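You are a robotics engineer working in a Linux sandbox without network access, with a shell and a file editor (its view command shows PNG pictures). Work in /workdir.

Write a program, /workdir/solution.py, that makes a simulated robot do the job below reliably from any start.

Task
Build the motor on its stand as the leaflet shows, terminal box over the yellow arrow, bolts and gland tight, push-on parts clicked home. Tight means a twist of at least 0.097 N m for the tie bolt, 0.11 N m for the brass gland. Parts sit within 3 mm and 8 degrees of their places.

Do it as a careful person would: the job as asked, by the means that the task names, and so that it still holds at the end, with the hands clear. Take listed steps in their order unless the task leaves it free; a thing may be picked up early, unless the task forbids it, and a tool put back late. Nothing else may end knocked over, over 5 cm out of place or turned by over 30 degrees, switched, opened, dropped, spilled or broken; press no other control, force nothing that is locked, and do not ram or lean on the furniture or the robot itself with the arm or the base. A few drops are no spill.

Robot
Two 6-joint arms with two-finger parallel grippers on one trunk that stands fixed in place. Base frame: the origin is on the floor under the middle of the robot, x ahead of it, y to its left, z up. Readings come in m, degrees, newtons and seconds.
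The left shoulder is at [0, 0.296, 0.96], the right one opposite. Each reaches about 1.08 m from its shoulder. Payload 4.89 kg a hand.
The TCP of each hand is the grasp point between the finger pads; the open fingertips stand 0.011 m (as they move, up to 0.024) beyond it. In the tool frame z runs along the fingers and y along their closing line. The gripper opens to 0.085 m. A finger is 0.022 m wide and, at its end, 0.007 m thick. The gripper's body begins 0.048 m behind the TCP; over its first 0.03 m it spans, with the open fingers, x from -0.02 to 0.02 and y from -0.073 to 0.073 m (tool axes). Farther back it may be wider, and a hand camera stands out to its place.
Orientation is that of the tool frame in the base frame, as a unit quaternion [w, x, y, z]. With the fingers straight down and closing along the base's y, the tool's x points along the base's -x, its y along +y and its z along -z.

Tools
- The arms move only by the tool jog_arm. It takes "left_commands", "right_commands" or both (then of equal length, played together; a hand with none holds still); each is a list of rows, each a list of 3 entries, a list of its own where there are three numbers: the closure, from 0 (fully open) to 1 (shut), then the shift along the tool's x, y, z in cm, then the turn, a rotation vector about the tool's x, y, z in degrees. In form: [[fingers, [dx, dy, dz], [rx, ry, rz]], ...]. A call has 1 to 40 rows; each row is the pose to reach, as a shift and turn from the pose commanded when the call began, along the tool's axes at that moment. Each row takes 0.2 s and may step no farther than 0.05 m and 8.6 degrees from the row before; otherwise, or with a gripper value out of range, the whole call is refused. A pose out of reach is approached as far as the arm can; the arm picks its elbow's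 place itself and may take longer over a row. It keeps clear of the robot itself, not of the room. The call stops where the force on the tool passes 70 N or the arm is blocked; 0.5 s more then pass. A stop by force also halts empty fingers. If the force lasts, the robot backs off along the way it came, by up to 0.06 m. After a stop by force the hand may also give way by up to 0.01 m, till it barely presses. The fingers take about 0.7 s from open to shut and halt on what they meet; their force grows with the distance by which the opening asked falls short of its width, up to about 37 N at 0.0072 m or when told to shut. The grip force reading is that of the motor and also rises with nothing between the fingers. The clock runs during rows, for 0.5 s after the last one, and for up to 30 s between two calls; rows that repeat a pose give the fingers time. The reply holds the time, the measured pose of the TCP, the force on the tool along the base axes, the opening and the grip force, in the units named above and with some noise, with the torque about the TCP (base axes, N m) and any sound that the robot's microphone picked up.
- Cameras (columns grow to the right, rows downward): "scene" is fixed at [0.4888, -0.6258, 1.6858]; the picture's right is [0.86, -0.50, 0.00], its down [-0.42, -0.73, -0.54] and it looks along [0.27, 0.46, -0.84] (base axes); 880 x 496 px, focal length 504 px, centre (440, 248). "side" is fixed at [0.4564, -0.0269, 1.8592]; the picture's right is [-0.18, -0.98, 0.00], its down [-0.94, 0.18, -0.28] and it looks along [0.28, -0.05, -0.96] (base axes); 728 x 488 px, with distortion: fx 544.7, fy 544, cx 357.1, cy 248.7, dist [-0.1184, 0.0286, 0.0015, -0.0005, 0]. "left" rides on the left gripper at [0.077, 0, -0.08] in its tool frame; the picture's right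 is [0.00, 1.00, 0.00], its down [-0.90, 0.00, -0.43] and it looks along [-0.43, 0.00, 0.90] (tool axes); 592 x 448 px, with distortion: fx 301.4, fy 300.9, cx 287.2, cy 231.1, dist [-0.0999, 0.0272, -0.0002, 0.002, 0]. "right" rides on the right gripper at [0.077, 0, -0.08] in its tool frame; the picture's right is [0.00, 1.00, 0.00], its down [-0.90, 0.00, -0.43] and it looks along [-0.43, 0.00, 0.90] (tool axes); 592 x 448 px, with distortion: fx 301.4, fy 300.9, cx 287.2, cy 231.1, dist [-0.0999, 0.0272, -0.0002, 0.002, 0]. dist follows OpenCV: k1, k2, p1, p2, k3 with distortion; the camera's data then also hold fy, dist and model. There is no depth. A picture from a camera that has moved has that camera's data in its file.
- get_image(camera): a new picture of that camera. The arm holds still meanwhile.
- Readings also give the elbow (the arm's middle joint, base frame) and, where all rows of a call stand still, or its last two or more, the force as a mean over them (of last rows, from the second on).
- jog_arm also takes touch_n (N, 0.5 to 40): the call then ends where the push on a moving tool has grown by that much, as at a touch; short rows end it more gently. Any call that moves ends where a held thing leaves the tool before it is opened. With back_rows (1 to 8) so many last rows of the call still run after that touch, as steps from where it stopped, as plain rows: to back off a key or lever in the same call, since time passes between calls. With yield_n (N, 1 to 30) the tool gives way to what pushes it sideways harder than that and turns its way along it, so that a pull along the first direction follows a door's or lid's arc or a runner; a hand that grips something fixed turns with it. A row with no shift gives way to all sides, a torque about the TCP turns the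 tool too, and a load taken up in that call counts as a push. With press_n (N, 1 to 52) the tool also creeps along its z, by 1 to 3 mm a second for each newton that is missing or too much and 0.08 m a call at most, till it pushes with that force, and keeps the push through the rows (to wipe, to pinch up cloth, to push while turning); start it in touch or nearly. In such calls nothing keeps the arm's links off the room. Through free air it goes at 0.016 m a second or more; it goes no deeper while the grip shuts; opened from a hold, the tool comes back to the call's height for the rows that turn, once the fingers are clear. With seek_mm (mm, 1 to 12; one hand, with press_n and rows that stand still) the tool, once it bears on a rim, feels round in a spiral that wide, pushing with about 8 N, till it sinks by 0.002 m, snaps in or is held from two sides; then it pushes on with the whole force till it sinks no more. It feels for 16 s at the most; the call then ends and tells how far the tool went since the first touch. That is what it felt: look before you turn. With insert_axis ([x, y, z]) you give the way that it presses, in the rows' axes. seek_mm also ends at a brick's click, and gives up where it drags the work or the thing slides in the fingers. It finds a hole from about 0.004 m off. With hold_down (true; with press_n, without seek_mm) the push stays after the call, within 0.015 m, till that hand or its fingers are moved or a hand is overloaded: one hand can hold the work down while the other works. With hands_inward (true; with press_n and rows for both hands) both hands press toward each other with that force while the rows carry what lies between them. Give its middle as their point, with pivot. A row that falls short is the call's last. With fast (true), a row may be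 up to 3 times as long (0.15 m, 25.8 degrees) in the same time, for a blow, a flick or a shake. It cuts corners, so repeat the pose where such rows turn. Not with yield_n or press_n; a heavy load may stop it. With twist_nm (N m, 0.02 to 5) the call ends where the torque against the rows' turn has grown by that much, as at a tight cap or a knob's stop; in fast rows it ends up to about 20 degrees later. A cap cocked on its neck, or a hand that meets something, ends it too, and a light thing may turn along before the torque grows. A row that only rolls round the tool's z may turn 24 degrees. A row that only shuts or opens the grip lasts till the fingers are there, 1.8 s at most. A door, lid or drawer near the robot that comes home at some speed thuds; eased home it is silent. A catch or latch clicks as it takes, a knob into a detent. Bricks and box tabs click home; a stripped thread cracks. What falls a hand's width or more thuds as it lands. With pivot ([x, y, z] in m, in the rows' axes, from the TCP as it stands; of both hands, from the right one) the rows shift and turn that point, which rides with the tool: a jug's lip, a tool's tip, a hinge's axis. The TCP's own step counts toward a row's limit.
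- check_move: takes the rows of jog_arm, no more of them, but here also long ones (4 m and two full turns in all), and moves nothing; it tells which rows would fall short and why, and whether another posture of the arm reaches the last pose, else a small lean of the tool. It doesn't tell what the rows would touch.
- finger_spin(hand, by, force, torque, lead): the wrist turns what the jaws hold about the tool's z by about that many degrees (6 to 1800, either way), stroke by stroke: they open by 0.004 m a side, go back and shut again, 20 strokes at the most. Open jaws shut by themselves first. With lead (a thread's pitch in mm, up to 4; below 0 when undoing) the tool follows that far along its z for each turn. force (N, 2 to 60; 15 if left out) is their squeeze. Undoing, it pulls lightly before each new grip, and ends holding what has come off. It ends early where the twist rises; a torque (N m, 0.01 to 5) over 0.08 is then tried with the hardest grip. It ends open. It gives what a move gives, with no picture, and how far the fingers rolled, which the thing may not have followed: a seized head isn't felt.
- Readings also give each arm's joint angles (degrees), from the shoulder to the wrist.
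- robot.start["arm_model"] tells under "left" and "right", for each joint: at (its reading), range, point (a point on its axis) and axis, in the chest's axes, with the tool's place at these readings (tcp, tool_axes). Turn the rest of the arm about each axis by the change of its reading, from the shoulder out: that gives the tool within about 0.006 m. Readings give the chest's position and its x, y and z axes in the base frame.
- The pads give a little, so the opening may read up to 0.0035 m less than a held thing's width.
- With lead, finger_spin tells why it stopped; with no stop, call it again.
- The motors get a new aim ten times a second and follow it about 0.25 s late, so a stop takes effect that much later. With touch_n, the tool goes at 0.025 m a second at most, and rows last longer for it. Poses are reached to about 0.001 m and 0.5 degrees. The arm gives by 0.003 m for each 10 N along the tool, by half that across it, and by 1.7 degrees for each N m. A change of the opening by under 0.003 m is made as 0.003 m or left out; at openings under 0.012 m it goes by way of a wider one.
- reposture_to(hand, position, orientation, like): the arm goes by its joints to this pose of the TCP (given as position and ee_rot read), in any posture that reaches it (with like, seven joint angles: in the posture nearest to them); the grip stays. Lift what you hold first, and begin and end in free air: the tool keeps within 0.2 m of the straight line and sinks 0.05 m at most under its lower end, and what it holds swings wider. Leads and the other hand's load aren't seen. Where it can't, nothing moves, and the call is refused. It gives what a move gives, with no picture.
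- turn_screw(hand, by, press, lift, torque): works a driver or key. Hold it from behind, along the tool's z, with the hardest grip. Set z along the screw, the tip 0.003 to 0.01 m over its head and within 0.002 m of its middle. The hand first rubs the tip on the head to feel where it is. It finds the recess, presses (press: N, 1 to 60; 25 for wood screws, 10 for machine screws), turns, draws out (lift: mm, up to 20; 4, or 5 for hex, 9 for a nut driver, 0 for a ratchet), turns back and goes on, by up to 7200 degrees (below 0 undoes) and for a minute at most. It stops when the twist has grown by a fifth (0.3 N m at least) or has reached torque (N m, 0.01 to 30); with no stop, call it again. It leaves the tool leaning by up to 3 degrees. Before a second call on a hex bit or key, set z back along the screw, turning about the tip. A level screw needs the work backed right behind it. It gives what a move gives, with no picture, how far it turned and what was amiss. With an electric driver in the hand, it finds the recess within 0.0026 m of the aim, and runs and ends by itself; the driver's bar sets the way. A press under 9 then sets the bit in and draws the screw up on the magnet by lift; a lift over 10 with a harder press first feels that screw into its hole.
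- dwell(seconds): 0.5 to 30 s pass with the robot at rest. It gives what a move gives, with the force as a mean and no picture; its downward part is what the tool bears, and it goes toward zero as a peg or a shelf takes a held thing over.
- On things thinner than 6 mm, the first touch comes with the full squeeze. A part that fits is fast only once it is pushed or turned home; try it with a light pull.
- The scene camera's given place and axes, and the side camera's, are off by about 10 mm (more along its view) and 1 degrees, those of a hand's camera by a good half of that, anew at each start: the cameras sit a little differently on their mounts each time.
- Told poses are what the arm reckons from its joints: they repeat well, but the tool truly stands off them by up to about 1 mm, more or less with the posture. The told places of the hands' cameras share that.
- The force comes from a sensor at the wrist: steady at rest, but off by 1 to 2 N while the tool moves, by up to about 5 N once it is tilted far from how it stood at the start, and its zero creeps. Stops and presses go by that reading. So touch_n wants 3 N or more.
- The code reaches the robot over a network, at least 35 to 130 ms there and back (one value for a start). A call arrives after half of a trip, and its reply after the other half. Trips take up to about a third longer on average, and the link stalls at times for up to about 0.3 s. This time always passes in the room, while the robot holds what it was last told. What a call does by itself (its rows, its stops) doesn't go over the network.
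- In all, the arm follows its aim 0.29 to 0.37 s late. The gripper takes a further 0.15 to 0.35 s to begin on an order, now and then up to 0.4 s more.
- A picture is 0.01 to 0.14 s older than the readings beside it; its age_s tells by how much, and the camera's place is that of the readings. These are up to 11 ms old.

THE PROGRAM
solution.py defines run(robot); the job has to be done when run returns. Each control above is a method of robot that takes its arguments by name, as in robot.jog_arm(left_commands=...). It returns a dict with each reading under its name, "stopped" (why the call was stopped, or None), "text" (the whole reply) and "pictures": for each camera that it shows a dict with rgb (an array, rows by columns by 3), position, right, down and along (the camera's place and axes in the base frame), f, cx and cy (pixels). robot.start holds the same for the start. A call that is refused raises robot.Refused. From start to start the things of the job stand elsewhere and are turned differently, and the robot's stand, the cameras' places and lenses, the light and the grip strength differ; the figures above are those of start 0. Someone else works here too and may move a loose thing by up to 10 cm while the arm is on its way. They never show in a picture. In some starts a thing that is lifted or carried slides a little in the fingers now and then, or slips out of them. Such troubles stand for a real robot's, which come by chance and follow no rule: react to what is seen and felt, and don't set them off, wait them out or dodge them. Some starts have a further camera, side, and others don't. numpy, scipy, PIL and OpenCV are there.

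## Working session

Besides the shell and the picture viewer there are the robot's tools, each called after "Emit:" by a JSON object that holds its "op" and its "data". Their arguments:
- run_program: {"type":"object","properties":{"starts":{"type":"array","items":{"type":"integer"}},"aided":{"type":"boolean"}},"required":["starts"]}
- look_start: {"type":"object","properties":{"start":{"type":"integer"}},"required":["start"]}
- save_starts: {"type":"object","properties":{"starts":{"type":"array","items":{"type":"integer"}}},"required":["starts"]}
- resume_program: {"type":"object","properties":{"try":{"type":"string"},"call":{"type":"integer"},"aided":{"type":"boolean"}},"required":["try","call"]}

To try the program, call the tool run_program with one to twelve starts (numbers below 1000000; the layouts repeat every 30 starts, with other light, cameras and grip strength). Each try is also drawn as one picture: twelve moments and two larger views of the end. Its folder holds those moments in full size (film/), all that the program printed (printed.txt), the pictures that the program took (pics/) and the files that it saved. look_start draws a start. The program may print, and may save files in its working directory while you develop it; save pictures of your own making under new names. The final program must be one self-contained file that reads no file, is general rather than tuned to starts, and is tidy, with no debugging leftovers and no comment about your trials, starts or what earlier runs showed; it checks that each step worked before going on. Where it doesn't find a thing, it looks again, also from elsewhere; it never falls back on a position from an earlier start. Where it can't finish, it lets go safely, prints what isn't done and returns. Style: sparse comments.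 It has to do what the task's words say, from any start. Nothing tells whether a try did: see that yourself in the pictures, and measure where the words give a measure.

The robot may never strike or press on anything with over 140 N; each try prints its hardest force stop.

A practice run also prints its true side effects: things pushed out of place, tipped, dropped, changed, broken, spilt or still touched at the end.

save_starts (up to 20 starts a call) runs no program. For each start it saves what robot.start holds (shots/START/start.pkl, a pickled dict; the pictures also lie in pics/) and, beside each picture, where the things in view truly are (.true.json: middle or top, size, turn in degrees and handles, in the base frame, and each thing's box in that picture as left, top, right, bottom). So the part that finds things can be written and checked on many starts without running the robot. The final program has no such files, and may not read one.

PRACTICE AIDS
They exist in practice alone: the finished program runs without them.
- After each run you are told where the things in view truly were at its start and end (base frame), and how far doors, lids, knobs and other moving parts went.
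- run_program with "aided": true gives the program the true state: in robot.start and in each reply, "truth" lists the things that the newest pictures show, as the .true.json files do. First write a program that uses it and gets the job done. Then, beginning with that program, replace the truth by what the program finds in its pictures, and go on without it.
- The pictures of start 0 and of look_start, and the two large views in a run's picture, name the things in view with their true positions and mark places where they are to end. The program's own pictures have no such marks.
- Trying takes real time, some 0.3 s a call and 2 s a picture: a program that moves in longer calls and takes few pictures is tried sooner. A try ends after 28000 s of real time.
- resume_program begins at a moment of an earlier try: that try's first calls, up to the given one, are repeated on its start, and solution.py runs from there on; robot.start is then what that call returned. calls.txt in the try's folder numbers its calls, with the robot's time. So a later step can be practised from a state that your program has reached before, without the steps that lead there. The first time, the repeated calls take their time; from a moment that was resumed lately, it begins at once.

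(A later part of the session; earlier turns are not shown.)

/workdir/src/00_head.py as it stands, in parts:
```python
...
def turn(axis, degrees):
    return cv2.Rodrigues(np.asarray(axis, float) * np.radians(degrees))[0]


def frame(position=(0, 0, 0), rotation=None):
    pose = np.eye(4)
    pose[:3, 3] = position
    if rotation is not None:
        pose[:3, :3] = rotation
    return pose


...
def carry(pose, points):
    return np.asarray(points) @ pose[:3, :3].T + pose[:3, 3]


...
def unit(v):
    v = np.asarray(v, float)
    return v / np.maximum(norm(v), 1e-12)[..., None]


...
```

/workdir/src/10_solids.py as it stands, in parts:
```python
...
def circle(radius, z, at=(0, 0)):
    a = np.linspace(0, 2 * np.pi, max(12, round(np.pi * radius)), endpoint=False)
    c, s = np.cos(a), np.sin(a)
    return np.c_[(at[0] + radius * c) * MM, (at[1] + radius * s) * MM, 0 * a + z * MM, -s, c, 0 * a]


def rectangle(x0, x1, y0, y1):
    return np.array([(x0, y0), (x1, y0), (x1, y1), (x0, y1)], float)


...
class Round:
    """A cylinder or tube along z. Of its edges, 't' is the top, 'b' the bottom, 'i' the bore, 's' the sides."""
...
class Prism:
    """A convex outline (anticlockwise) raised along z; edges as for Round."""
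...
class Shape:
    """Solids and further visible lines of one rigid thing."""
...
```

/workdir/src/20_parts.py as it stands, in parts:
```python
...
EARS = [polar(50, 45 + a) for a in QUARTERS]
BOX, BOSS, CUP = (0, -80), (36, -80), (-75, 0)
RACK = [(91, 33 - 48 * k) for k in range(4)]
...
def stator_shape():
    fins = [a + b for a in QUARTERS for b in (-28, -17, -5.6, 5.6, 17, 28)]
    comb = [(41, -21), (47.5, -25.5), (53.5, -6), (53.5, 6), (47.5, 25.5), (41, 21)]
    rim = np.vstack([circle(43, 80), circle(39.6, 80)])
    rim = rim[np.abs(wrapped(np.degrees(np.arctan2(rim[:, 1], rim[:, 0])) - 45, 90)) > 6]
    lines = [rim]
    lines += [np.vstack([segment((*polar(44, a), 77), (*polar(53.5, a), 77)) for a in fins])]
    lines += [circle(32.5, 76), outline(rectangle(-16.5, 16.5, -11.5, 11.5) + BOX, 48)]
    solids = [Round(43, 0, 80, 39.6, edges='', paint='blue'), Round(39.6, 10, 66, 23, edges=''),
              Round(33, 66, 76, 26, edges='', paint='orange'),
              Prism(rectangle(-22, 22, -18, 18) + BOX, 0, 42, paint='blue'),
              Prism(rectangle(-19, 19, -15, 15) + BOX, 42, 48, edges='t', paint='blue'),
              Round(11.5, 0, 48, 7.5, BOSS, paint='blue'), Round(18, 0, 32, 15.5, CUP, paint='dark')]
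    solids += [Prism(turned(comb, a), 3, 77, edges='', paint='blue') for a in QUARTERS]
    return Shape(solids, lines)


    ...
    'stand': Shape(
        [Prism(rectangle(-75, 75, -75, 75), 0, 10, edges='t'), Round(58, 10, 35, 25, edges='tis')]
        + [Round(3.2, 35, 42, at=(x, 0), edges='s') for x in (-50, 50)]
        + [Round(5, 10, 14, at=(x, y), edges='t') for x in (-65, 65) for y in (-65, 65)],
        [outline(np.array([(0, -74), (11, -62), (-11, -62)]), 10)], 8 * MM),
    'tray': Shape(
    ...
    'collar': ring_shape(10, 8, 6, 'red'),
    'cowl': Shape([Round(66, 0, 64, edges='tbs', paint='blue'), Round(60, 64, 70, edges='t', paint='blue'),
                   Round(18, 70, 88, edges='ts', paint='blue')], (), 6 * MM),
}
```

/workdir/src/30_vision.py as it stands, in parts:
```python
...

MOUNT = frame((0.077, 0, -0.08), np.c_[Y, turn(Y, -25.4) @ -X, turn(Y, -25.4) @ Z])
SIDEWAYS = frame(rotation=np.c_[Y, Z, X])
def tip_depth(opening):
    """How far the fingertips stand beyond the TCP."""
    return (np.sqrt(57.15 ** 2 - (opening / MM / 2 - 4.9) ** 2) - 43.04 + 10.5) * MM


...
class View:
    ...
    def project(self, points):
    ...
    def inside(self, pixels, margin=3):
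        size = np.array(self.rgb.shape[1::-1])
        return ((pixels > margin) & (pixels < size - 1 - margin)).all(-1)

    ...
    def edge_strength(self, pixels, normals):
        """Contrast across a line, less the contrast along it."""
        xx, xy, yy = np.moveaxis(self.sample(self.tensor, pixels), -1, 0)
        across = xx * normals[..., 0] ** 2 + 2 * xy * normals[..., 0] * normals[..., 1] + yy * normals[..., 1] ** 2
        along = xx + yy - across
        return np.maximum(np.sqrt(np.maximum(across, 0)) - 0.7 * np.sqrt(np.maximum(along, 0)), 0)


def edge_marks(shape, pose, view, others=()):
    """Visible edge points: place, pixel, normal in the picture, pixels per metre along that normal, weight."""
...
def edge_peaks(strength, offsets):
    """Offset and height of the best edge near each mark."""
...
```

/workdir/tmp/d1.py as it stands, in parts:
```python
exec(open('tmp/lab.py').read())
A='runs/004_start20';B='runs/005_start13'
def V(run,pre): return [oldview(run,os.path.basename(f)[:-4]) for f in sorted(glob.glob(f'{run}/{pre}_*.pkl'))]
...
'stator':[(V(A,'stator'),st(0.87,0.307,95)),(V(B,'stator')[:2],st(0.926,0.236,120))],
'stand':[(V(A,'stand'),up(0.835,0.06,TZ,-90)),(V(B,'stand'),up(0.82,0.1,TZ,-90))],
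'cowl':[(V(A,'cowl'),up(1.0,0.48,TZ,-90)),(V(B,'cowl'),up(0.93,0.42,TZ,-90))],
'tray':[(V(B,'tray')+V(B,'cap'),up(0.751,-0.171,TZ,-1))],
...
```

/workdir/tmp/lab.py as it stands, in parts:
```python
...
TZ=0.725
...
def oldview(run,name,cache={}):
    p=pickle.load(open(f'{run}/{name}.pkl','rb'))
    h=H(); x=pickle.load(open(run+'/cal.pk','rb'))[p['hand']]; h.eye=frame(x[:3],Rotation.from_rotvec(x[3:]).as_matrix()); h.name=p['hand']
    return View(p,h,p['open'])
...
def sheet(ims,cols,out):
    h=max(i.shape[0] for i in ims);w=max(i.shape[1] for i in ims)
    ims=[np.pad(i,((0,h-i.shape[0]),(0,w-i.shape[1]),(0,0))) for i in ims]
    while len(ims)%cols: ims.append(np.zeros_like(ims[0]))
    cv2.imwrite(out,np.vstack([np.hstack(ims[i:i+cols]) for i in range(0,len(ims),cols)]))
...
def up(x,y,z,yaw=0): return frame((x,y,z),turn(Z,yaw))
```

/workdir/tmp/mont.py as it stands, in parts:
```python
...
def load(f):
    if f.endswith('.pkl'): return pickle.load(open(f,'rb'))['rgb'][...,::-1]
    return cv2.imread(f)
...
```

View /workdir/tmp/a.png

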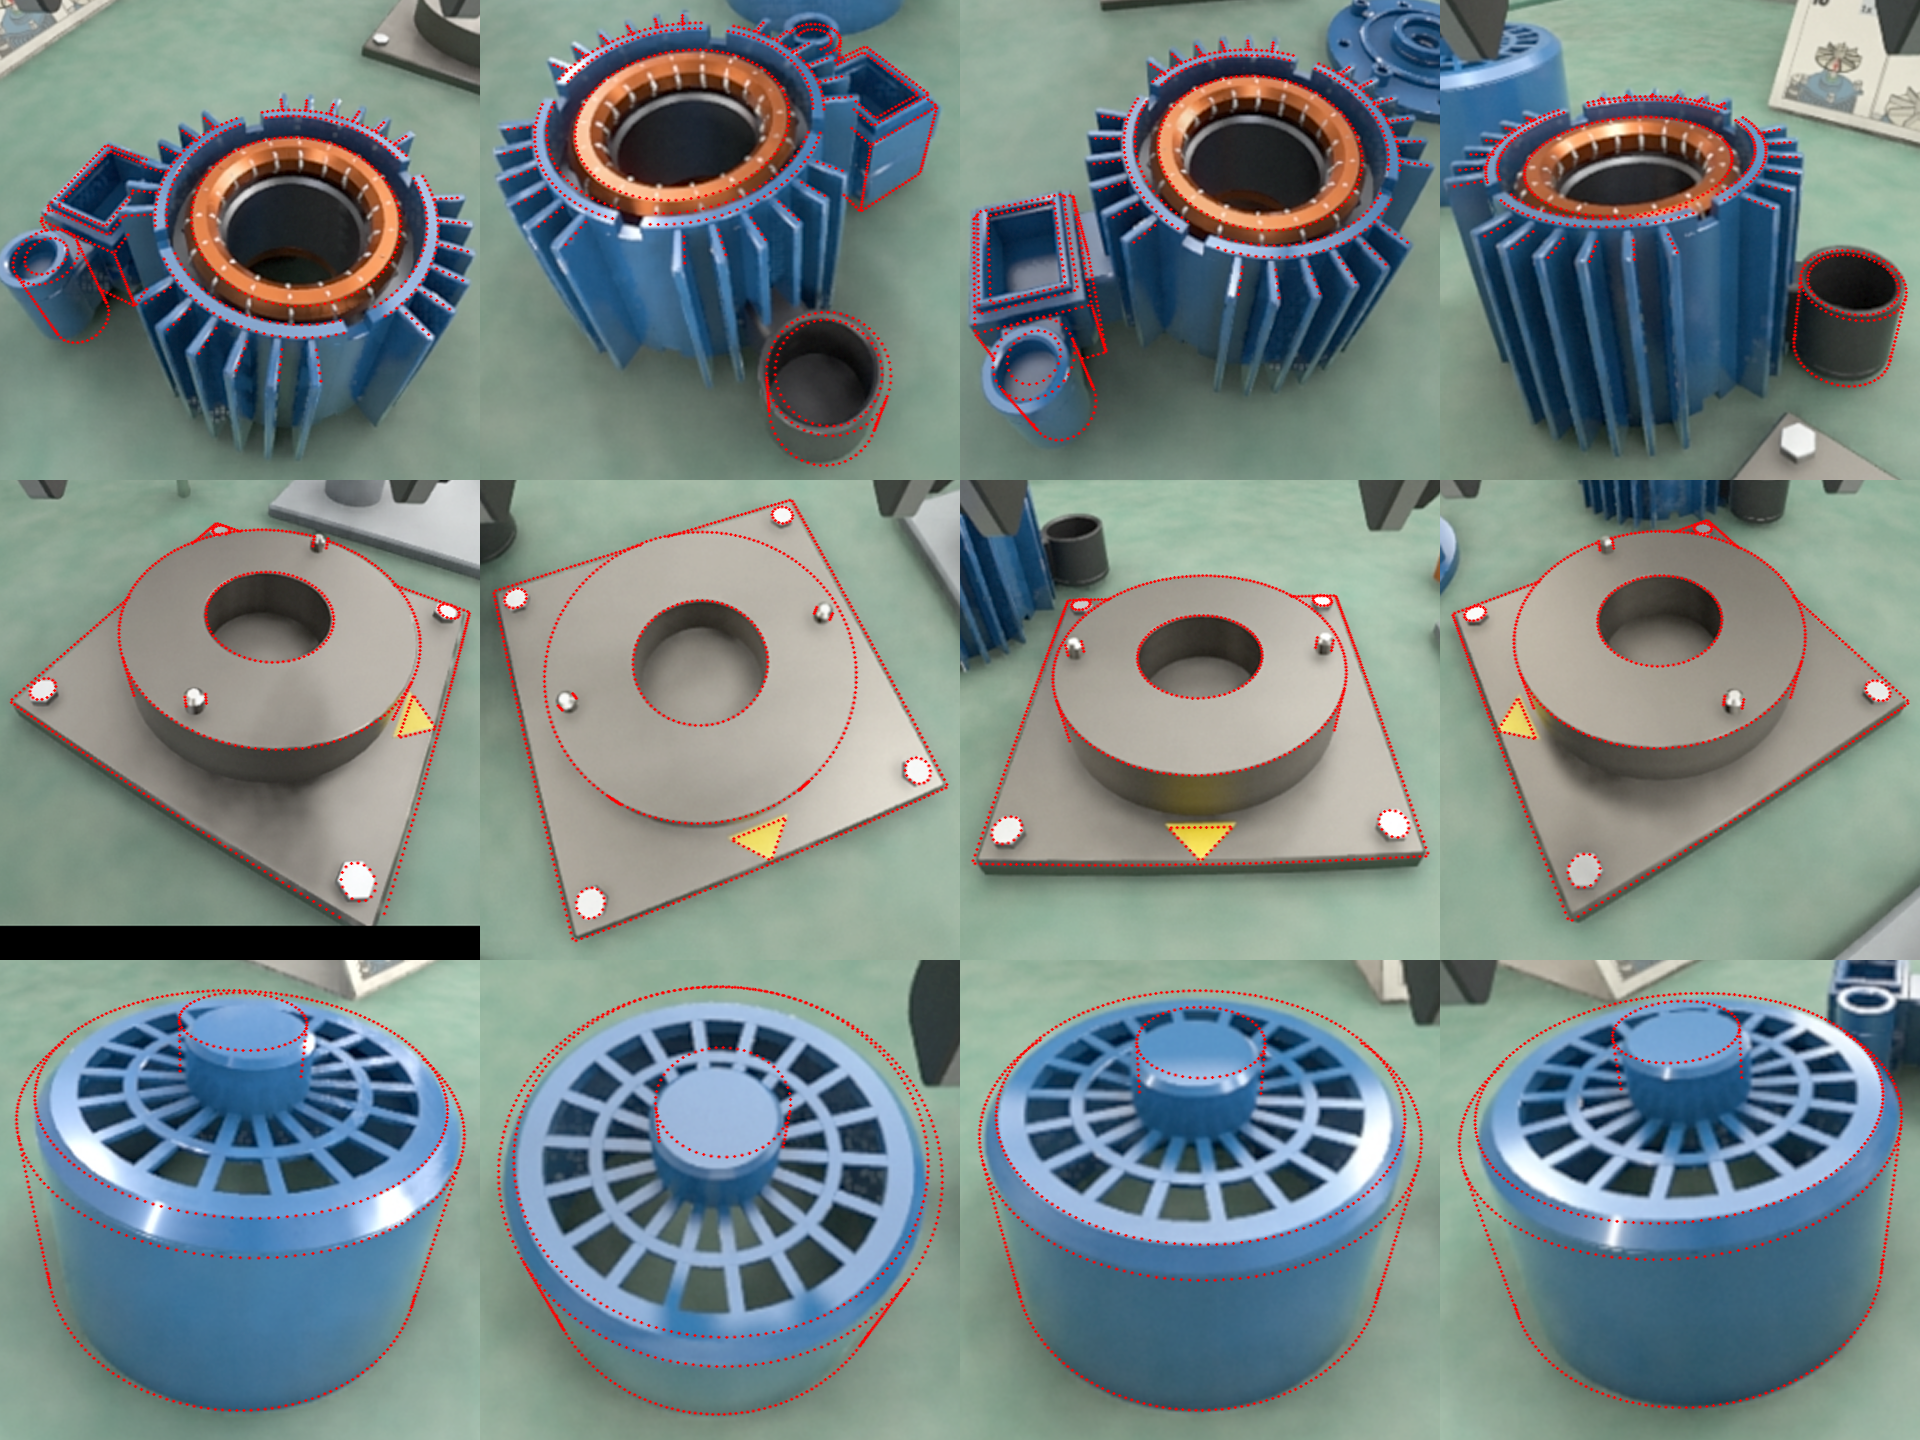

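```bash
cd /workdir; python3 - <<'E'
import re
s=open('src/20_parts.py').read()
s=s.replace("BOX, BOSS, CUP = (0, -80), (36, -80), (-75, 0)","BOX, BOSS, CUP = (0, -80), (40, -80), (-74, 0)")
s=s.replace("Round(18, 0, 32, 15.5, CUP","Round(17.5, 2, 33, 15.5, CUP")
s=s.replace("""[Round(66, 0, 64, edges='tbs', paint='blue'), Round(60, 64, 70, edges='t', paint='blue'),
                   Round(18, 70, 88, edges='ts', paint='blue')], (), 6 * MM)""","""[Round(62, 0, 64, edges='tbs', paint='blue'), Round(56, 64, 70, edges='t', paint='blue'),
                   Round(17, 70, 86, edges='ts', paint='blue')], [circle(r, 70) for r in (31, 34, 48)], 6 * MM)""")
s=s.replace("rectangle(-75, 75, -75, 75), 0, 10","rectangle(-74.5, 74.5, -74.5, 74.5), 0, 10").replace("(11, -62), (-11, -62)","(12, -60.5), (-12, -60.5)")
open('src/20_parts.py','w').write(s)
s=open('src/30_vision.py').read()
s=s.replace("frame((0.077, 0, -0.08), np.c_[Y, turn(Y, -25.4) @ -X, turn(Y, -25.4) @ Z])","frame((0.077, 0, -0.0805), turn(Y, -25.45) @ np.c_[Y, -X, Z])")
open('src/30_vision.py','w').write(s)
s=open('tmp/d1.py').read()
s=s.replace("up(0.835,0.06,TZ,-90)","up(0.819,0.051,TZ,-90)").replace("up(1.0,0.48,TZ","up(0.99,0.476,TZ").replace("up(0.93,0.42,TZ","up(0.935,0.428,TZ")
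open('tmp/d1.py','w').write(s)
E
python3 - <<'E'
import pickle,glob,numpy as np
np.set_printoptions(precision=2,suppress=True)
for f in sorted(glob.glob('/workdir/runs/005*/[fr]*.pkl')):
    p=pickle.load(open(f,'rb')); print(f[-12:],p['hand'],p['tR'].T@(p['position']-p['tp'])*1000,end=' | ')
E
K=1 S=380 C=5 python3 tmp/d1.py stator cowl flange shield tray bearing washer seal collar capacitor block fan lid bolt gland rotor
```

```text
/fingL_0.pkl left [ 76.54  -0.54 -80.25] | ingL_100.pkl left [ 76.64  -0.54 -80.15] | fingL_25.pkl left [ 76.64  -0.54 -80.15] | fingL_50.pkl left [ 76.64  -0.54 -80.15] | fingL_65.pkl left [ 76.64  -0.54 -80.15] | fingL_80.pkl left [ 76.64  -0.54 -80.15] | fingL_90.pkl left [ 76.64  -0.54 -80.15] | flange_0.pkl left [ 77.13  -0.54 -80.25] | flange_1.pkl left [ 76.74  -0.38 -80.01] | flange_2.pkl left [ 76.58  -0.13 -80.14] | flange_3.pkl left [ 76.19   0.17 -79.95] | flange_4.pkl left [ 77.31  -0.48 -80.22] | /rotor_0.pkl right [ 76.96  -0.02 -81.06] | /rotor_1.pkl right [ 76.78  -0.01 -80.67] | /rotor_2.pkl right [ 76.28   0.38 -80.52] | /rotor_3.pkl right [ 76.56   0.35 -80.9 ] | /rotor_4.pkl right [ 75.99   0.06 -81.1 ] | stator [0.8449 0.3245 0.725 ] 95.68421747152499 d [-0.3978 -0.9447 -0.    ] 0.67 0.26
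stator [0.8974 0.2401 0.725 ] 121.40560887974104 d [ 1.6096 -2.2028 -0.    ] 0.69 0.08
  line 0 c=[  0. -80.  42.] half=[22. 18.] out -0.62 z +1.09 xy +0.24 +0.40 q 0.53
  line 1 c=[  0. -80.   0.] half=[22. 18.] out -1.82 z +0.09 xy +0.67 -0.32 q 0.27
  line 6 c=[  0. -80.  48.] half=[19. 15.] out -1.25 z -0.80 xy +0.59 +0.10 q 0.56
  line 7 c=[ 40. -80.  48.] half=[11.5 11.5] out -0.38 z +1.26 xy -0.29 +0.04 q 0.42
  line 8 c=[ 40. -80.   0.] half=[11.5 11.5] out +0.13 z -0.37 xy -0.02 -1.30 q 0.18
  line 9 c=[ 40. -80.  48.] half=[7.5 7.5] out +0.89 z +0.48 xy +0.40 -0.92 q 0.37
  line 10 c=[-74.   0.  33.] half=[17.5 17.5] out -0.91 z +0.46 xy -1.09 +0.78 q 0.55
  line 11 c=[-74.   0.   2.] half=[17.5 17.5] out -0.09 z +0.61 xy -0.18 +0.39 q 0.68
  line 12 c=[-74.   0.  33.] half=[15.5 15.5] out -0.15 z +0.94 xy -0.13 +0.43 q 0.74
  line 13 c=[ 0.  0. 80.] half=[43. 43.] out +0.30 z -0.64 xy +0.02 -0.22 q 0.82
  line 14 c=[ 0.  0. 77.] half=[52.3 52.3] out +0.01 z -0.09 xy -0.22 +0.26 q 0.64
  line 15 c=[ 0.  0. 76.] half=[32.5 32.5] out -0.16 z -0.22 xy +0.02 -0.23 q 1.00
  line 16 c=[  0. -80.  48.] half=[16.5 11.5] out -0.02 z -0.51 xy -0.28 -1.11 q 0.63
cowl [0.9898 0.4783 0.725 ] -90.01009174654094 d [-0.218   2.3251  0.    ] 0.49 0.22
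cowl [0.9357 0.43   0.725 ] -90.00973821349409 d [0.7011 1.9834 0.    ] 0.47 0.28
  line 0 c=[ 0.  0. 64.] half=[62. 62.] out -0.90 z +2.38 xy -0.37 -1.52 q 0.49
  line 1 c=[0. 0. 0.] half=[62. 62.] out -1.06 z +0.51 xy -0.47 -1.94 q 0.64
  line 2 c=[ 0.  0. 70.] half=[56. 56.] out +0.16 z +1.63 xy -0.43 -1.44 q 0.58
  line 3 c=[ 0.  0. 86.] half=[17. 17.] out -0.42 z +0.71 xy -0.05 -0.43 q 0.37
  line 4 c=[ 0.  0. 70.] half=[31. 31.] out +1.04 z +1.40 xy -0.35 -1.48 q 0.52
  line 5 c=[ 0.  0. 70.] half=[34. 34.] out +0.56 z -0.50 xy +0.49 +2.29 q 0.31
  line 6 c=[ 0.  0. 70.] half=[48. 48.] out +0.76 z +1.53 xy -0.40 -1.53 q 0.62
flange [0.697  0.2077 0.725 ] 165.90235850366915 d [-1.0084  0.6698 -0.    ] 0.68 0.26
flange [0.7009 0.2476 0.725 ] 109.12605653533522 d [-0.1408 -0.4439 -0.    ] 0.8 0.21
  line 0 c=[0. 0. 8.] half=[60. 60.] out -0.28 z -0.28 xy +0.01 -0.11 q 0.83
  line 1 c=[ 0.  0. 20.] half=[21. 21.] out -0.18 z -0.32 xy -0.05 -0.11 q 0.84
  line 2 c=[ 0.  0. 20.] half=[16.5 16.5] out -0.11 z -0.95 xy +0.11 +0.38 q 0.75
  line 3 c=[ 0.  0. 12.] half=[39.5 39.5] out -0.33 z -1.08 xy -0.03 +0.01 q 0.55
  line 4 c=[ 0.  0. 12.] half=[36.5 36.5] out -0.26 z +0.06 xy -0.01 -0.09 q 0.80
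  line 5 c=[35.4 35.4 16. ] half=[5.5 5.5] out -0.23 z +0.73 xy -0.17 -0.42 q 0.75
  line 6 c=[-35.3  35.4  16. ] half=[5.5 5.5] out -0.44 z +0.39 xy +0.12 -0.23 q 0.66
  line 7 c=[-35.3 -35.4  16. ] half=[5.5 5.5] out -0.54 z +0.46 xy -0.03 +0.06 q 0.51
  line 8 c=[ 35.4 -35.4  16. ] half=[5.5 5.5] out -0.41 z +0.81 xy -0.08 +0.14 q 0.61
  line 9 c=[50.1  0.   8. ] half=[3.9 4. ] out -0.13 z -0.77 xy +0.02 +0.01 q 0.83
  line 10 c=[ 0.1 50.   8. ] half=[3.9 4. ] out +0.08 z -0.50 xy -0.13 +0.02 q 0.80
  line 11 c=[-49.9   0.    8. ] half=[3.9 4. ] out -0.35 z -0.76 xy +0.00 +0.19 q 0.69
  line 12 c=[  0.1 -50.    8. ] half=[3.9 4. ] out -0.46 z -1.13 xy -0.21 -0.13 q 0.89
  line 13 c=[ 0.  0. 12.] half=[8. 8.] out +0.29 z +0.65 xy +0.00 -0.09 q 1.06
shield [0.6904 0.4261 0.725 ] -132.3725357946268 d [-0.5907  1.0966  0.    ] 0.46 0.14
  line 0 c=[ 0.  0. 26.] half=[21. 21.] out -0.14 z -1.38 xy +0.09 -0.06 q 0.59
  line 1 c=[ 0.  0. 26.] half=[6.5 6.5] out -0.16 z -0.42 xy +0.14 -0.08 q 1.22
  line 2 c=[-0. -0. 11.] half=[44.9 44.9] out +0.06 z +1.28 xy +0.03 +0.06 q 0.50
  line 3 c=[35.4 35.4 11. ] half=[3.9 4. ] out -0.48 z +0.86 xy +0.46 -0.49 q 0.90
  line 4 c=[-35.3  35.4  11. ] half=[3.9 4. ] out -0.68 z +0.71 xy +0.35 -0.06 q 1.02
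  line 5 c=[-35.3 -35.4  11. ] half=[3.9 4. ] out -0.49 z +0.99 xy +0.25 +0.13 q 1.05
  line 6 c=[ 35.4 -35.4  11. ] half=[3.9 4. ] out -0.48 z +0.56 xy -0.06 -0.04 q 1.11
tray [ 0.7516 -0.1727  0.725 ] -0.9151690344294496 d [ 0.6178 -1.6683  0.    ] 0.63 0.32
  line 0 c=[-2.5 -2.5 10. ] half=[122.5 147.5] out +1.48 z -0.15 xy -2.14 +1.33 q 0.44
  line 1 c=[ 75. 105.  55.] half=[20. 20.] out -0.12 z +1.46 xy -0.39 -0.45 q 0.63
  line 2 c=[ 75. 105.  10.] half=[20. 20.] out -0.21 z +0.78 xy -0.44 -0.45 q 0.62
  line 3 c=[ 75. 105.  55.] half=[6. 6.] out -0.04 z +1.07 xy -0.47 -0.59 q 0.73
  line 4 c=[ 91. -39.  50.] half=[12. 88.] out +0.04 z +0.62 xy -0.79 -1.32 q 0.57
  line 5 c=[ 91. -39.  10.] half=[12. 88.] out -0.62 z +0.87 xy -1.23 -0.72 q 0.61
  line 10 c=[91. 33. 50.] half=[3.5 3.5] out +0.72 z +0.55 xy -0.78 +1.31 q 0.46
  line 11 c=[ 91. -15.  50.] half=[3.5 3.5] out +0.66 z +0.69 xy -0.78 +1.52 q 0.50
  line 12 c=[ 91. -63.  50.] half=[3.5 3.5] out +0.52 z +0.64 xy -0.64 +1.55 q 0.50
  line 13 c=[  91. -111.   50.] half=[3.5 3.5] out +0.60 z +0.72 xy -0.35 +1.58 q 0.56
bearing [ 0.6674 -0.1661  0.747 ] -0.000571171826631532 d [ 0.359  -0.1187  0.    ] 0.64 0.07
  line 0 c=[ 0.  0. 10.] half=[16. 16.] out -0.22 z +0.90 xy -0.37 +0.12 q 0.88
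  line 1 c=[0. 0. 0.] half=[16. 16.] out -0.41 z +1.12 xy -0.36 +0.17 q 0.67
  line 2 c=[ 0. -0. 10.] half=[5.5 5.5] out +0.39 z +0.87 xy -0.41 +0.12 q 1.21
  line 3 c=[ 0.  0. 10.] half=[13.5 13.5] out -0.07 z +1.17 xy -0.36 +0.11 q 1.11
  line 4 c=[ 0.  0. 10.] half=[8. 8.] out +0.34 z +0.79 xy -0.25 +0.05 q 1.00
washer [ 0.6696 -0.2256  0.747 ] -5.957710485722667e-05 d [-0.4082  0.4416  0.    ] 0.65 0.04
  line 0 c=[0. 0. 4.] half=[15. 15.] out +0.04 z +1.07 xy -0.30 -0.32 q 1.00
  line 1 c=[0. 0. 0.] half=[15. 15.] out -0.22 z +1.71 xy -0.37 -0.53 q 1.03
  line 2 c=[0. 0. 4.] half=[6. 6.] out -0.48 z +0.40 xy -0.37 -0.52 q 1.20
seal [ 0.6717 -0.281   0.747 ] -0.00029478299417006116 d [-0.2685  0.0205  0.    ] 0.82 0.04
  line 0 c=[0. 0. 8.] half=[11. 11.] out -0.13 z +0.87 xy -0.27 +0.06 q 0.93
  line 1 c=[0. 0. 0.] half=[11. 11.] out +0.04 z +1.87 xy -0.25 +0.13 q 0.99
  line 2 c=[0. 0. 8.] half=[6. 6.] out +0.00 z +0.15 xy -0.26 +0.08 q 1.12
collar [ 0.7987 -0.1855  0.747 ] 0.0005989354688201846 d [ 8.6696 -5.528   0.    ] 0.55 0.1
  line 0 c=[0. 0. 8.] half=[10. 10.] out -0.56 z +0.97 xy -0.90 -0.34 q 0.85
  line 1 c=[0. 0. 0.] half=[10. 10.] out -0.81 z +1.71 xy -0.98 -0.36 q 1.04
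  line 2 c=[0. 0. 8.] half=[6. 6.] out -0.20 z +1.01 xy -1.06 -0.44 q 1.07
capacitor [ 0.6822 -0.4492  0.725 ] 111.00013544875674 d [-0.8103  0.7502 -0.    ] 0.39 0.06
capacitor [ 0.7655 -0.2277  0.735 ] -65.9999332309181 d [-0.4995  0.3298 -0.    ] 0.41 0.04
  line 0 c=[ 0.  0. 30.] half=[15. 15.] out +0.12 z -1.49 xy +0.03 +0.19 q 0.25
  line 1 c=[0. 0. 0.] half=[15. 15.] out -0.08 z +1.88 xy -0.09 -0.19 q 0.75
  line 2 c=[ 0.  0. 50.] half=[15. 15.] out +0.52 z -0.28 xy -0.01 +0.04 q 0.56
  line 3 c=[ 0.  0. 42.] half=[15. 15.] out -0.04 z -3.42 xy +0.04 -0.01 q 0.54
block [ 0.9421 -0.3723  0.725 ] 8.663440829410384 d [1.1483 0.651  0.    ] 0.64 0.03
  line 0 c=[ 0.  0. 33.] half=[16. 11.] out +0.15 z +1.88 xy -1.21 -0.07 q 0.77
  line 1 c=[0. 0. 0.] half=[16. 11.] out -0.12 z +1.48 xy -0.89 +0.10 q 0.88
  line 6 c=[-10.  -5.  34.] half=[2.5 2.5] out +0.04 z +1.66 xy -0.91 -0.31 q 0.60
  line 7 c=[-10.   5.  34.] half=[2.5 2.5] out +0.05 z +1.39 xy -0.91 -0.24 q 0.55
  line 8 c=[ 0. -5. 34.] half=[2.5 2.5] out +0.01 z +1.58 xy -0.75 -0.30 q 0.56
  line 9 c=[ 0.  5. 34.] half=[2.5 2.5] out +0.08 z +1.17 xy -0.79 -0.09 q 0.57
  line 10 c=[10. -5. 34.] half=[2.5 2.5] out +0.05 z +1.67 xy -0.76 -0.10 q 0.61
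  line 11 c=[10.  5. 34.] half=[2.5 2.5] out -0.08 z +1.24 xy -0.43 -0.15 q 0.53
fan [ 0.8338 -0.4602  0.725 ] -0.000491639257784063 d [ -1.2203 -20.2427   0.    ] 0.49 0.08
  line 0 c=[0. 0. 2.] half=[40. 40.] out +1.84 z +0.59 xy +1.38 -0.57 q 1.14
  line 1 c=[ 0.  0. 28.] half=[12. 12.] out -0.02 z -1.03 xy +1.77 -0.49 q 0.91
  line 2 c=[ 0. -0. 28.] half=[5.5 5.5] out +0.12 z -0.93 xy +1.63 -0.54 q 1.34
lid [ 1.0154 -0.156   0.725 ] 115.60771284488557 d [0.4119 0.9536 0.    ] 0.88 0.05
  line 0 c=[ 0.  0. 22.] half=[22. 18.] out -0.07 z +0.81 xy +0.77 +1.53 q 0.41
  line 1 c=[0. 0. 0.] half=[22. 18.] out +0.22 z +1.23 xy -0.21 +0.17 q 0.52
bolt [ 0.8551 -0.2266  0.735 ] -88.18152189836329 d [0.1147 0.4328 0.    ] 0.43 0.08
  line 0 c=[0. 0. 0.] half=[2.7 2.7] out +0.35 z -0.27 xy +0.20 -0.40 q 0.05
  line 1 c=[-0.  0. 99.] half=[7.  6.5] out +0.04 z +1.04 xy +0.17 -1.28 q 0.90
  line 2 c=[-0.  0. 85.] half=[7.  6.5] out -0.19 z +1.22 xy -0.06 +0.09 q 0.28
gland [ 0.7485 -0.2192  0.745 ] 29.007202512564326 d [-0.007   0.2247  0.    ] 0.51 0.05
  line 0 c=[0. 0. 0.] half=[7.  6.9] out +0.11 z +0.06 xy -0.07 +0.77 q 0.43
  line 1 c=[ 0.  0. 21.] half=[11.1 10. ] out -0.49 z +0.61 xy -0.19 +1.47 q 0.50
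  line 2 c=[0. 0. 9.] half=[11.1 10. ] out -0.16 z -0.95 xy -0.27 +1.14 q 0.56
  line 9 c=[ 0.  0. 31.] half=[6. 6.] out -0.66 z -0.26 xy +0.56 +1.38 q 0.39
rotor [ 0.7915 -0.2824  0.757 ] -93.24195852981376 d [2.123  0.2046 0.    ] 0.5 0.12
rotor [ 0.9454 -0.0583  0.725 ] 3.7936673460989704e-05 d [ 1.4398  0.6564 -0.    ] 0.6 0.04
  line 0 c=[0.1 0.  0. ] half=[3.9 4. ] out -0.50 z +1.30 xy -0.13 +0.85 q 0.35
  line 1 c=[ 0.  0. 96.] half=[22. 22.] out -0.37 z -0.22 xy +0.15 +0.09 q 0.50
  line 2 c=[ 0.  0. 42.] half=[22. 22.] out -1.49 z -0.78 xy +0.51 +0.18 q 0.08
  line 3 c=[  0.   0. 175.] half=[5. 5.] out -0.16 z +0.73 xy -0.07 +0.02 q 0.40
```

View /workdir/tmp/a.png

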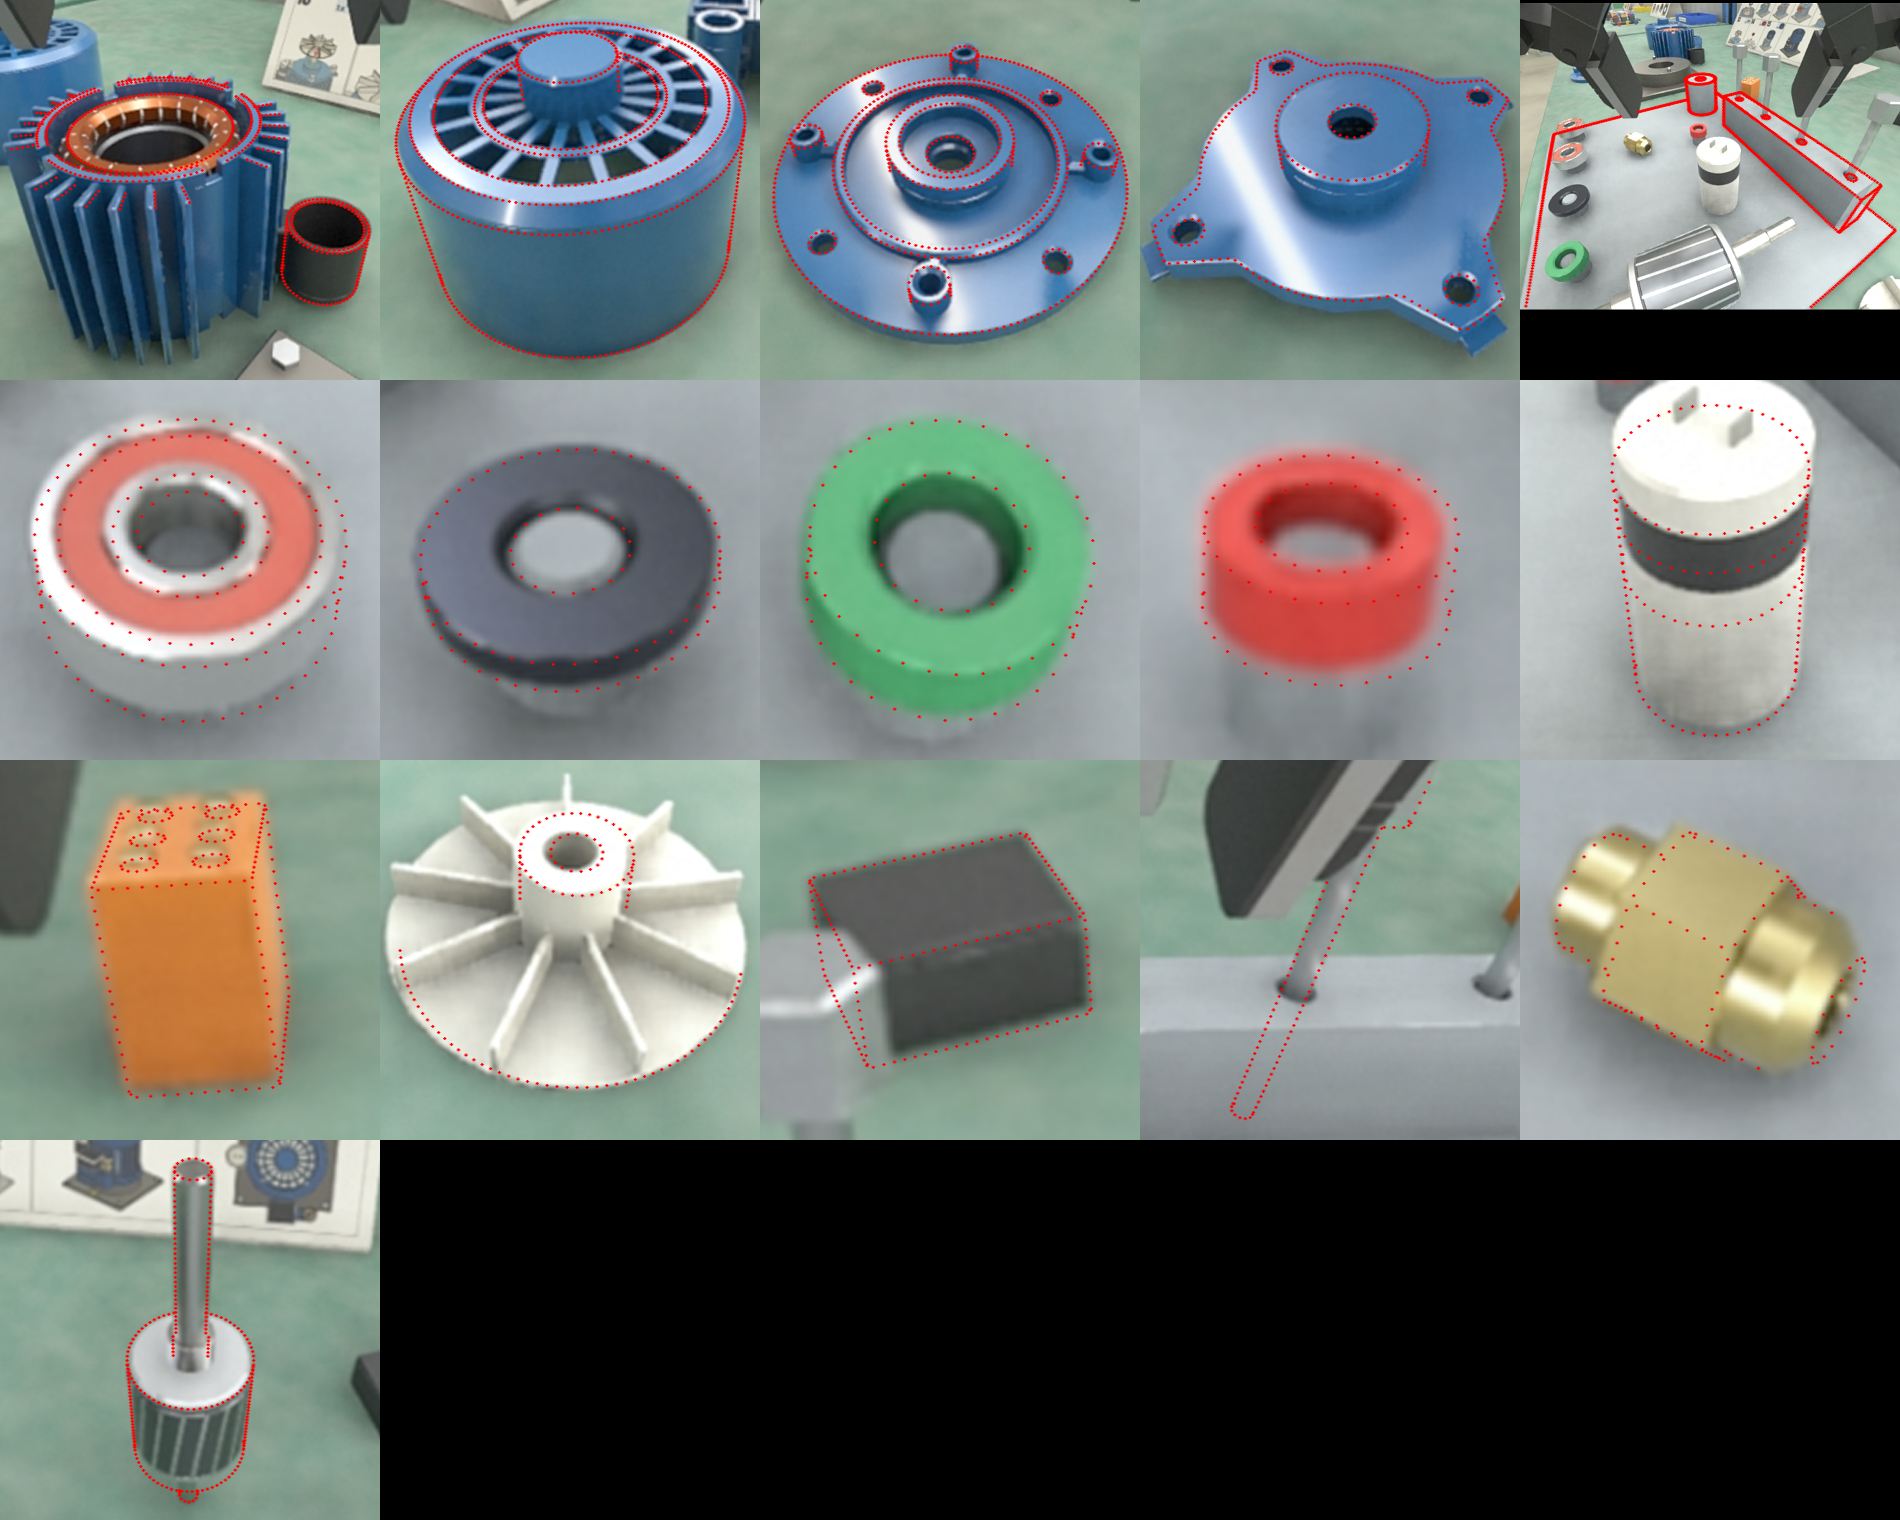

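```bash
cd /workdir; cat > tmp/d2.py <<'E'
exec(open('tmp/lab.py').read())
A='runs/004_start20';B='runs/005_start13'
def pads(opening):
    y,z=opening/MM/2,tip_depth(opening)/MM
    return Shape([Prism(rectangle(y,y+7,z-37,z),-11,11),Prism(rectangle(-y-7,-y,z-37,z),-11,11)])
ims=[]
for run,n in ((B,'fingL_0'),(B,'fingL_50'),(B,'fingL_80'),(A,'stand_1'),(A,'fan_0'),(B,'tray_0')):
    v=oldview(run,n); s=pads(v.opening); pose=v.tool@SIDEWAYS
    v.sees=lambda p,o,v=v: v.inside(v.project(p))
    P=edge_marks(s,pose,v)[1]
    row=[]
    for side in (P[:,0]<290,P[:,0]>=290):
        c=(P[side].min(0)+P[side].max(0))/2; sc=3.4
        M=np.array([[sc,0,-sc*(c[0]-47)],[0,sc,-sc*(c[1]-70)]])
        im=cv2.warpAffine(v.rgb[...,::-1].copy(),M,(320,476),flags=cv2.INTER_CUBIC); im=(255*(im/255.)**0.6).astype(np.uint8)
        for q in P@M[:,:2].T+M[:,2]: cv2.circle(im,(int(q[0]*8),int(q[1]*8)),7,(0,0,255),-1,cv2.LINE_AA,3)
        ims.append(im)
sheet(ims,6,'tmp/a.png')
E
python3 tmp/d2.py
```

```text
(no output)
```

View /workdir/tmp/a.png

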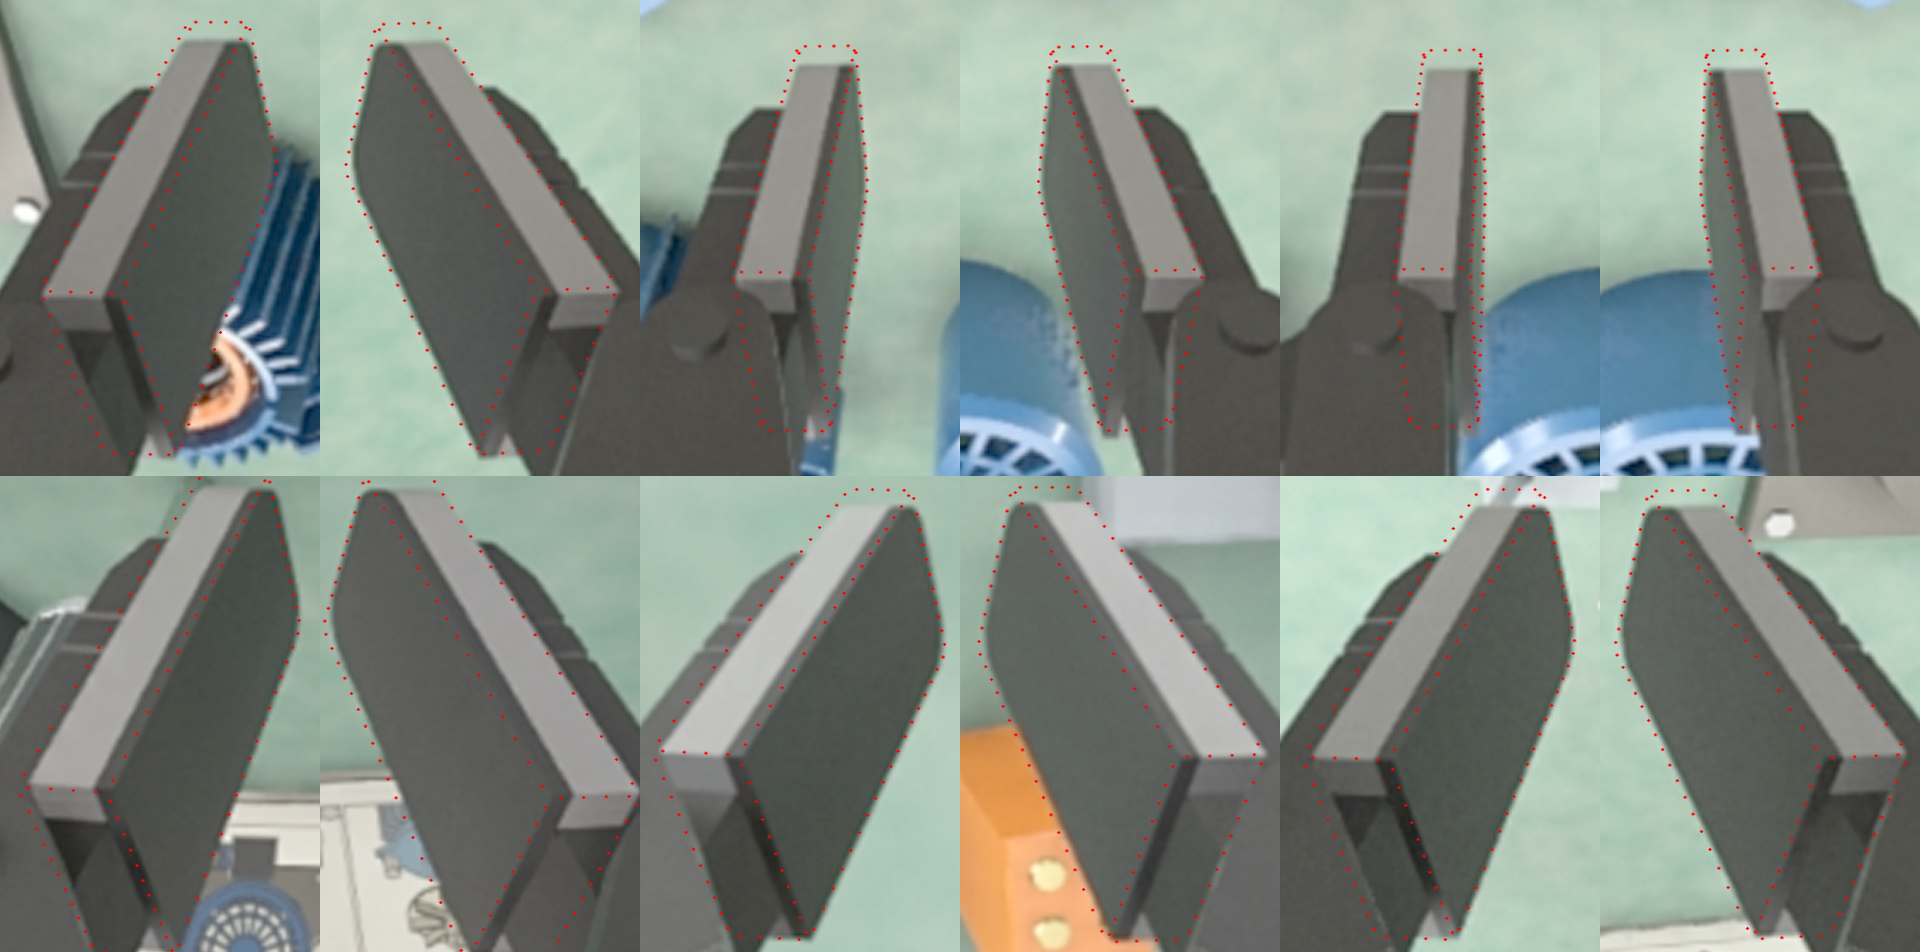

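```bash
cd /workdir; cat > tmp/d3.py <<'E'
exec(open('tmp/lab.py').read())
A='runs/004_start20';B='runs/005_start13'
def lines(opening,p):
    y,z=opening/MM/2,tip_depth(opening)/MM
    L=[((11,y+1.2+p[0],z-36),(11,y+1.2+p[0],z-6)),((11,y+7.5+p[1],z-36),(11,y+7.5+p[1],z-6)),((11,y+2,z-37.5+p[2]),(11,y+7,z-37.5+p[2])),
       ((-11,y+p[3],z-34),(-11,y+p[3],z-5)),((-7,y+p[3],z+p[4]),(7,y+p[3],z+p[4])),((10,y+1,z-0.8+p[5]),(10,y+7,z-0.8+p[5]))]
    out=[]
    for a,b in L:
        a,b=np.array(a),np.array(b);n=12 if abs(a-b).max()>10 else 5
        P=a+np.linspace(0,1,n)[:,None]*(b-a)
        for s in (1,-1): out.append(np.c_[P*(1,s,1)*MM,np.tile(unit(b-a)*(1,s,1),(n,1))])
    return np.vstack(out)
cams={}
for run in (A,B):
    for f in sorted(glob.glob(run+'/*.pkl')):
        v=oldview(run,os.path.basename(f)[:-4])
        if v.opening>0.01: cams.setdefault((run,v.hand.name),[]).append(v)
keys=list(cams); x=np.zeros(6+3*4)
def pix(x,i,v):
    L=lines(v.opening if v.opening<0.084 else 0.0851,x[:6]); P=carry(v.tool,L[:,:3]+x[6+3*i:9+3*i]*MM); uv=v.project(P)
    t=unit(v.project(P+1e-4*L[:,3:]@v.tool[:3,:3].T)-uv); return uv,t[:,::-1]*(1,-1)
for it in range(4):
    obs=[]
    for i,k in enumerate(keys):
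        for v in cams[k]:
            uv,n=pix(x,i,v); off=np.arange(-3,3.1,0.5); e,h=edge_peaks(v.edge_strength(uv[:,None]+off[:,None]*n[:,None],n[:,None]),off)
            obs.append((i,v,uv+e[:,None]*n,n,h/(h+6)*(1 if v.opening>0.08 else 3)))
    def res(x): return np.concatenate([((pix(x,i,v)[0]-q)*n).sum(1)*w for i,v,q,n,w in obs]+[x[6:]*0.6])
    s=least_squares(res,x,loss='cauchy',f_scale=0.4,diff_step=None); x=s.x
    print(x[:6],x[6:].reshape(-1,3).round(2).tolist(),np.median(np.abs(s.fun)))
E
python3 tmp/d3.py
```

```text
[ 0.2317 -0.8779  0.6217  0.1039  0.6503 -0.7161] [[0.28, 0.32, -0.62], [0.42, 0.36, -0.23], [0.08, 0.26, -0.22], [0.22, 0.06, -0.9]] 0.10482737830197843
[ 0.2275 -0.9163  0.1675  0.095   0.1866 -1.1643] [[0.28, 0.33, -0.17], [0.45, 0.37, 0.23], [0.09, 0.28, 0.22], [0.25, 0.06, -0.47]] 0.10019017594916879
[ 0.233  -0.9103  0.1364  0.1025  0.1676 -1.185 ] [[0.28, 0.33, -0.14], [0.44, 0.38, 0.26], [0.07, 0.28, 0.26], [0.23, 0.06, -0.43]] 0.10042826688456134
[ 0.2349 -0.91    0.1492  0.1018  0.1785 -1.1703] [[0.28, 0.33, -0.15], [0.44, 0.38, 0.26], [0.07, 0.28, 0.25], [0.23, 0.06, -0.44]] 0.0996866454864993
```

```bash
cd /workdir; python3 - <<'E'
import pickle,glob,numpy as np
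from scipy.spatial.transform import Rotation as Rot
np.set_printoptions(precision=2,suppress=True,linewidth=150)
for run in('004','005'):
  P=[pickle.load(open(f,'rb')) for f in sorted(glob.glob(f'/workdir/runs/{run}*/*.pkl'))]
  for h in('left','right'):
    A=[];b=[];rv=[]
    for p in P:
        if p['hand']!=h: continue
        R=np.array([p['right'],p['down'],p['along']]).T@(Rot.from_euler('y',-25.45,degrees=True).as_matrix()@np.array([[0,-1,0],[1,0,0],[0,0,1.]])).T
        A.append(np.hstack([R,np.eye(3)]));b.append((p['position']-p['tp'])*1000); rv.append(Rot.from_matrix(R.T@p['tR']).as_rotvec(degrees=True))
    A=np.vstack(A);b=np.concatenate(b);x=np.linalg.lstsq(A,b,rcond=None)[0]
    print(run,h,x,(A@x-b).reshape(-1,3).std(0),np.mean(rv,0),np.std(rv,0))
E
```

```text
004 left [ 76.85   0.07 -79.97  -0.29   0.58   0.21] [0.14 0.12 0.15] [0.07 0.01 0.05] [0.08 0.06 0.04]
004 right [ 76.79   0.1  -79.95  -0.36  -0.06   1.1 ] [0.13 0.12 0.17] [ 0.07 -0.01  0.04] [0.05 0.06 0.05]
005 left [ 76.9   -0.02 -79.96   0.17  -0.49   0.21] [0.11 0.13 0.1 ] [-0.03  0.    0.  ] [0.05 0.06 0.04]
005 right [ 76.9   -0.03 -79.92   0.15   0.14   0.98] [0.12 0.17 0.2 ] [-0.01  0.01 -0.03] [0.07 0.04 0.05]
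```

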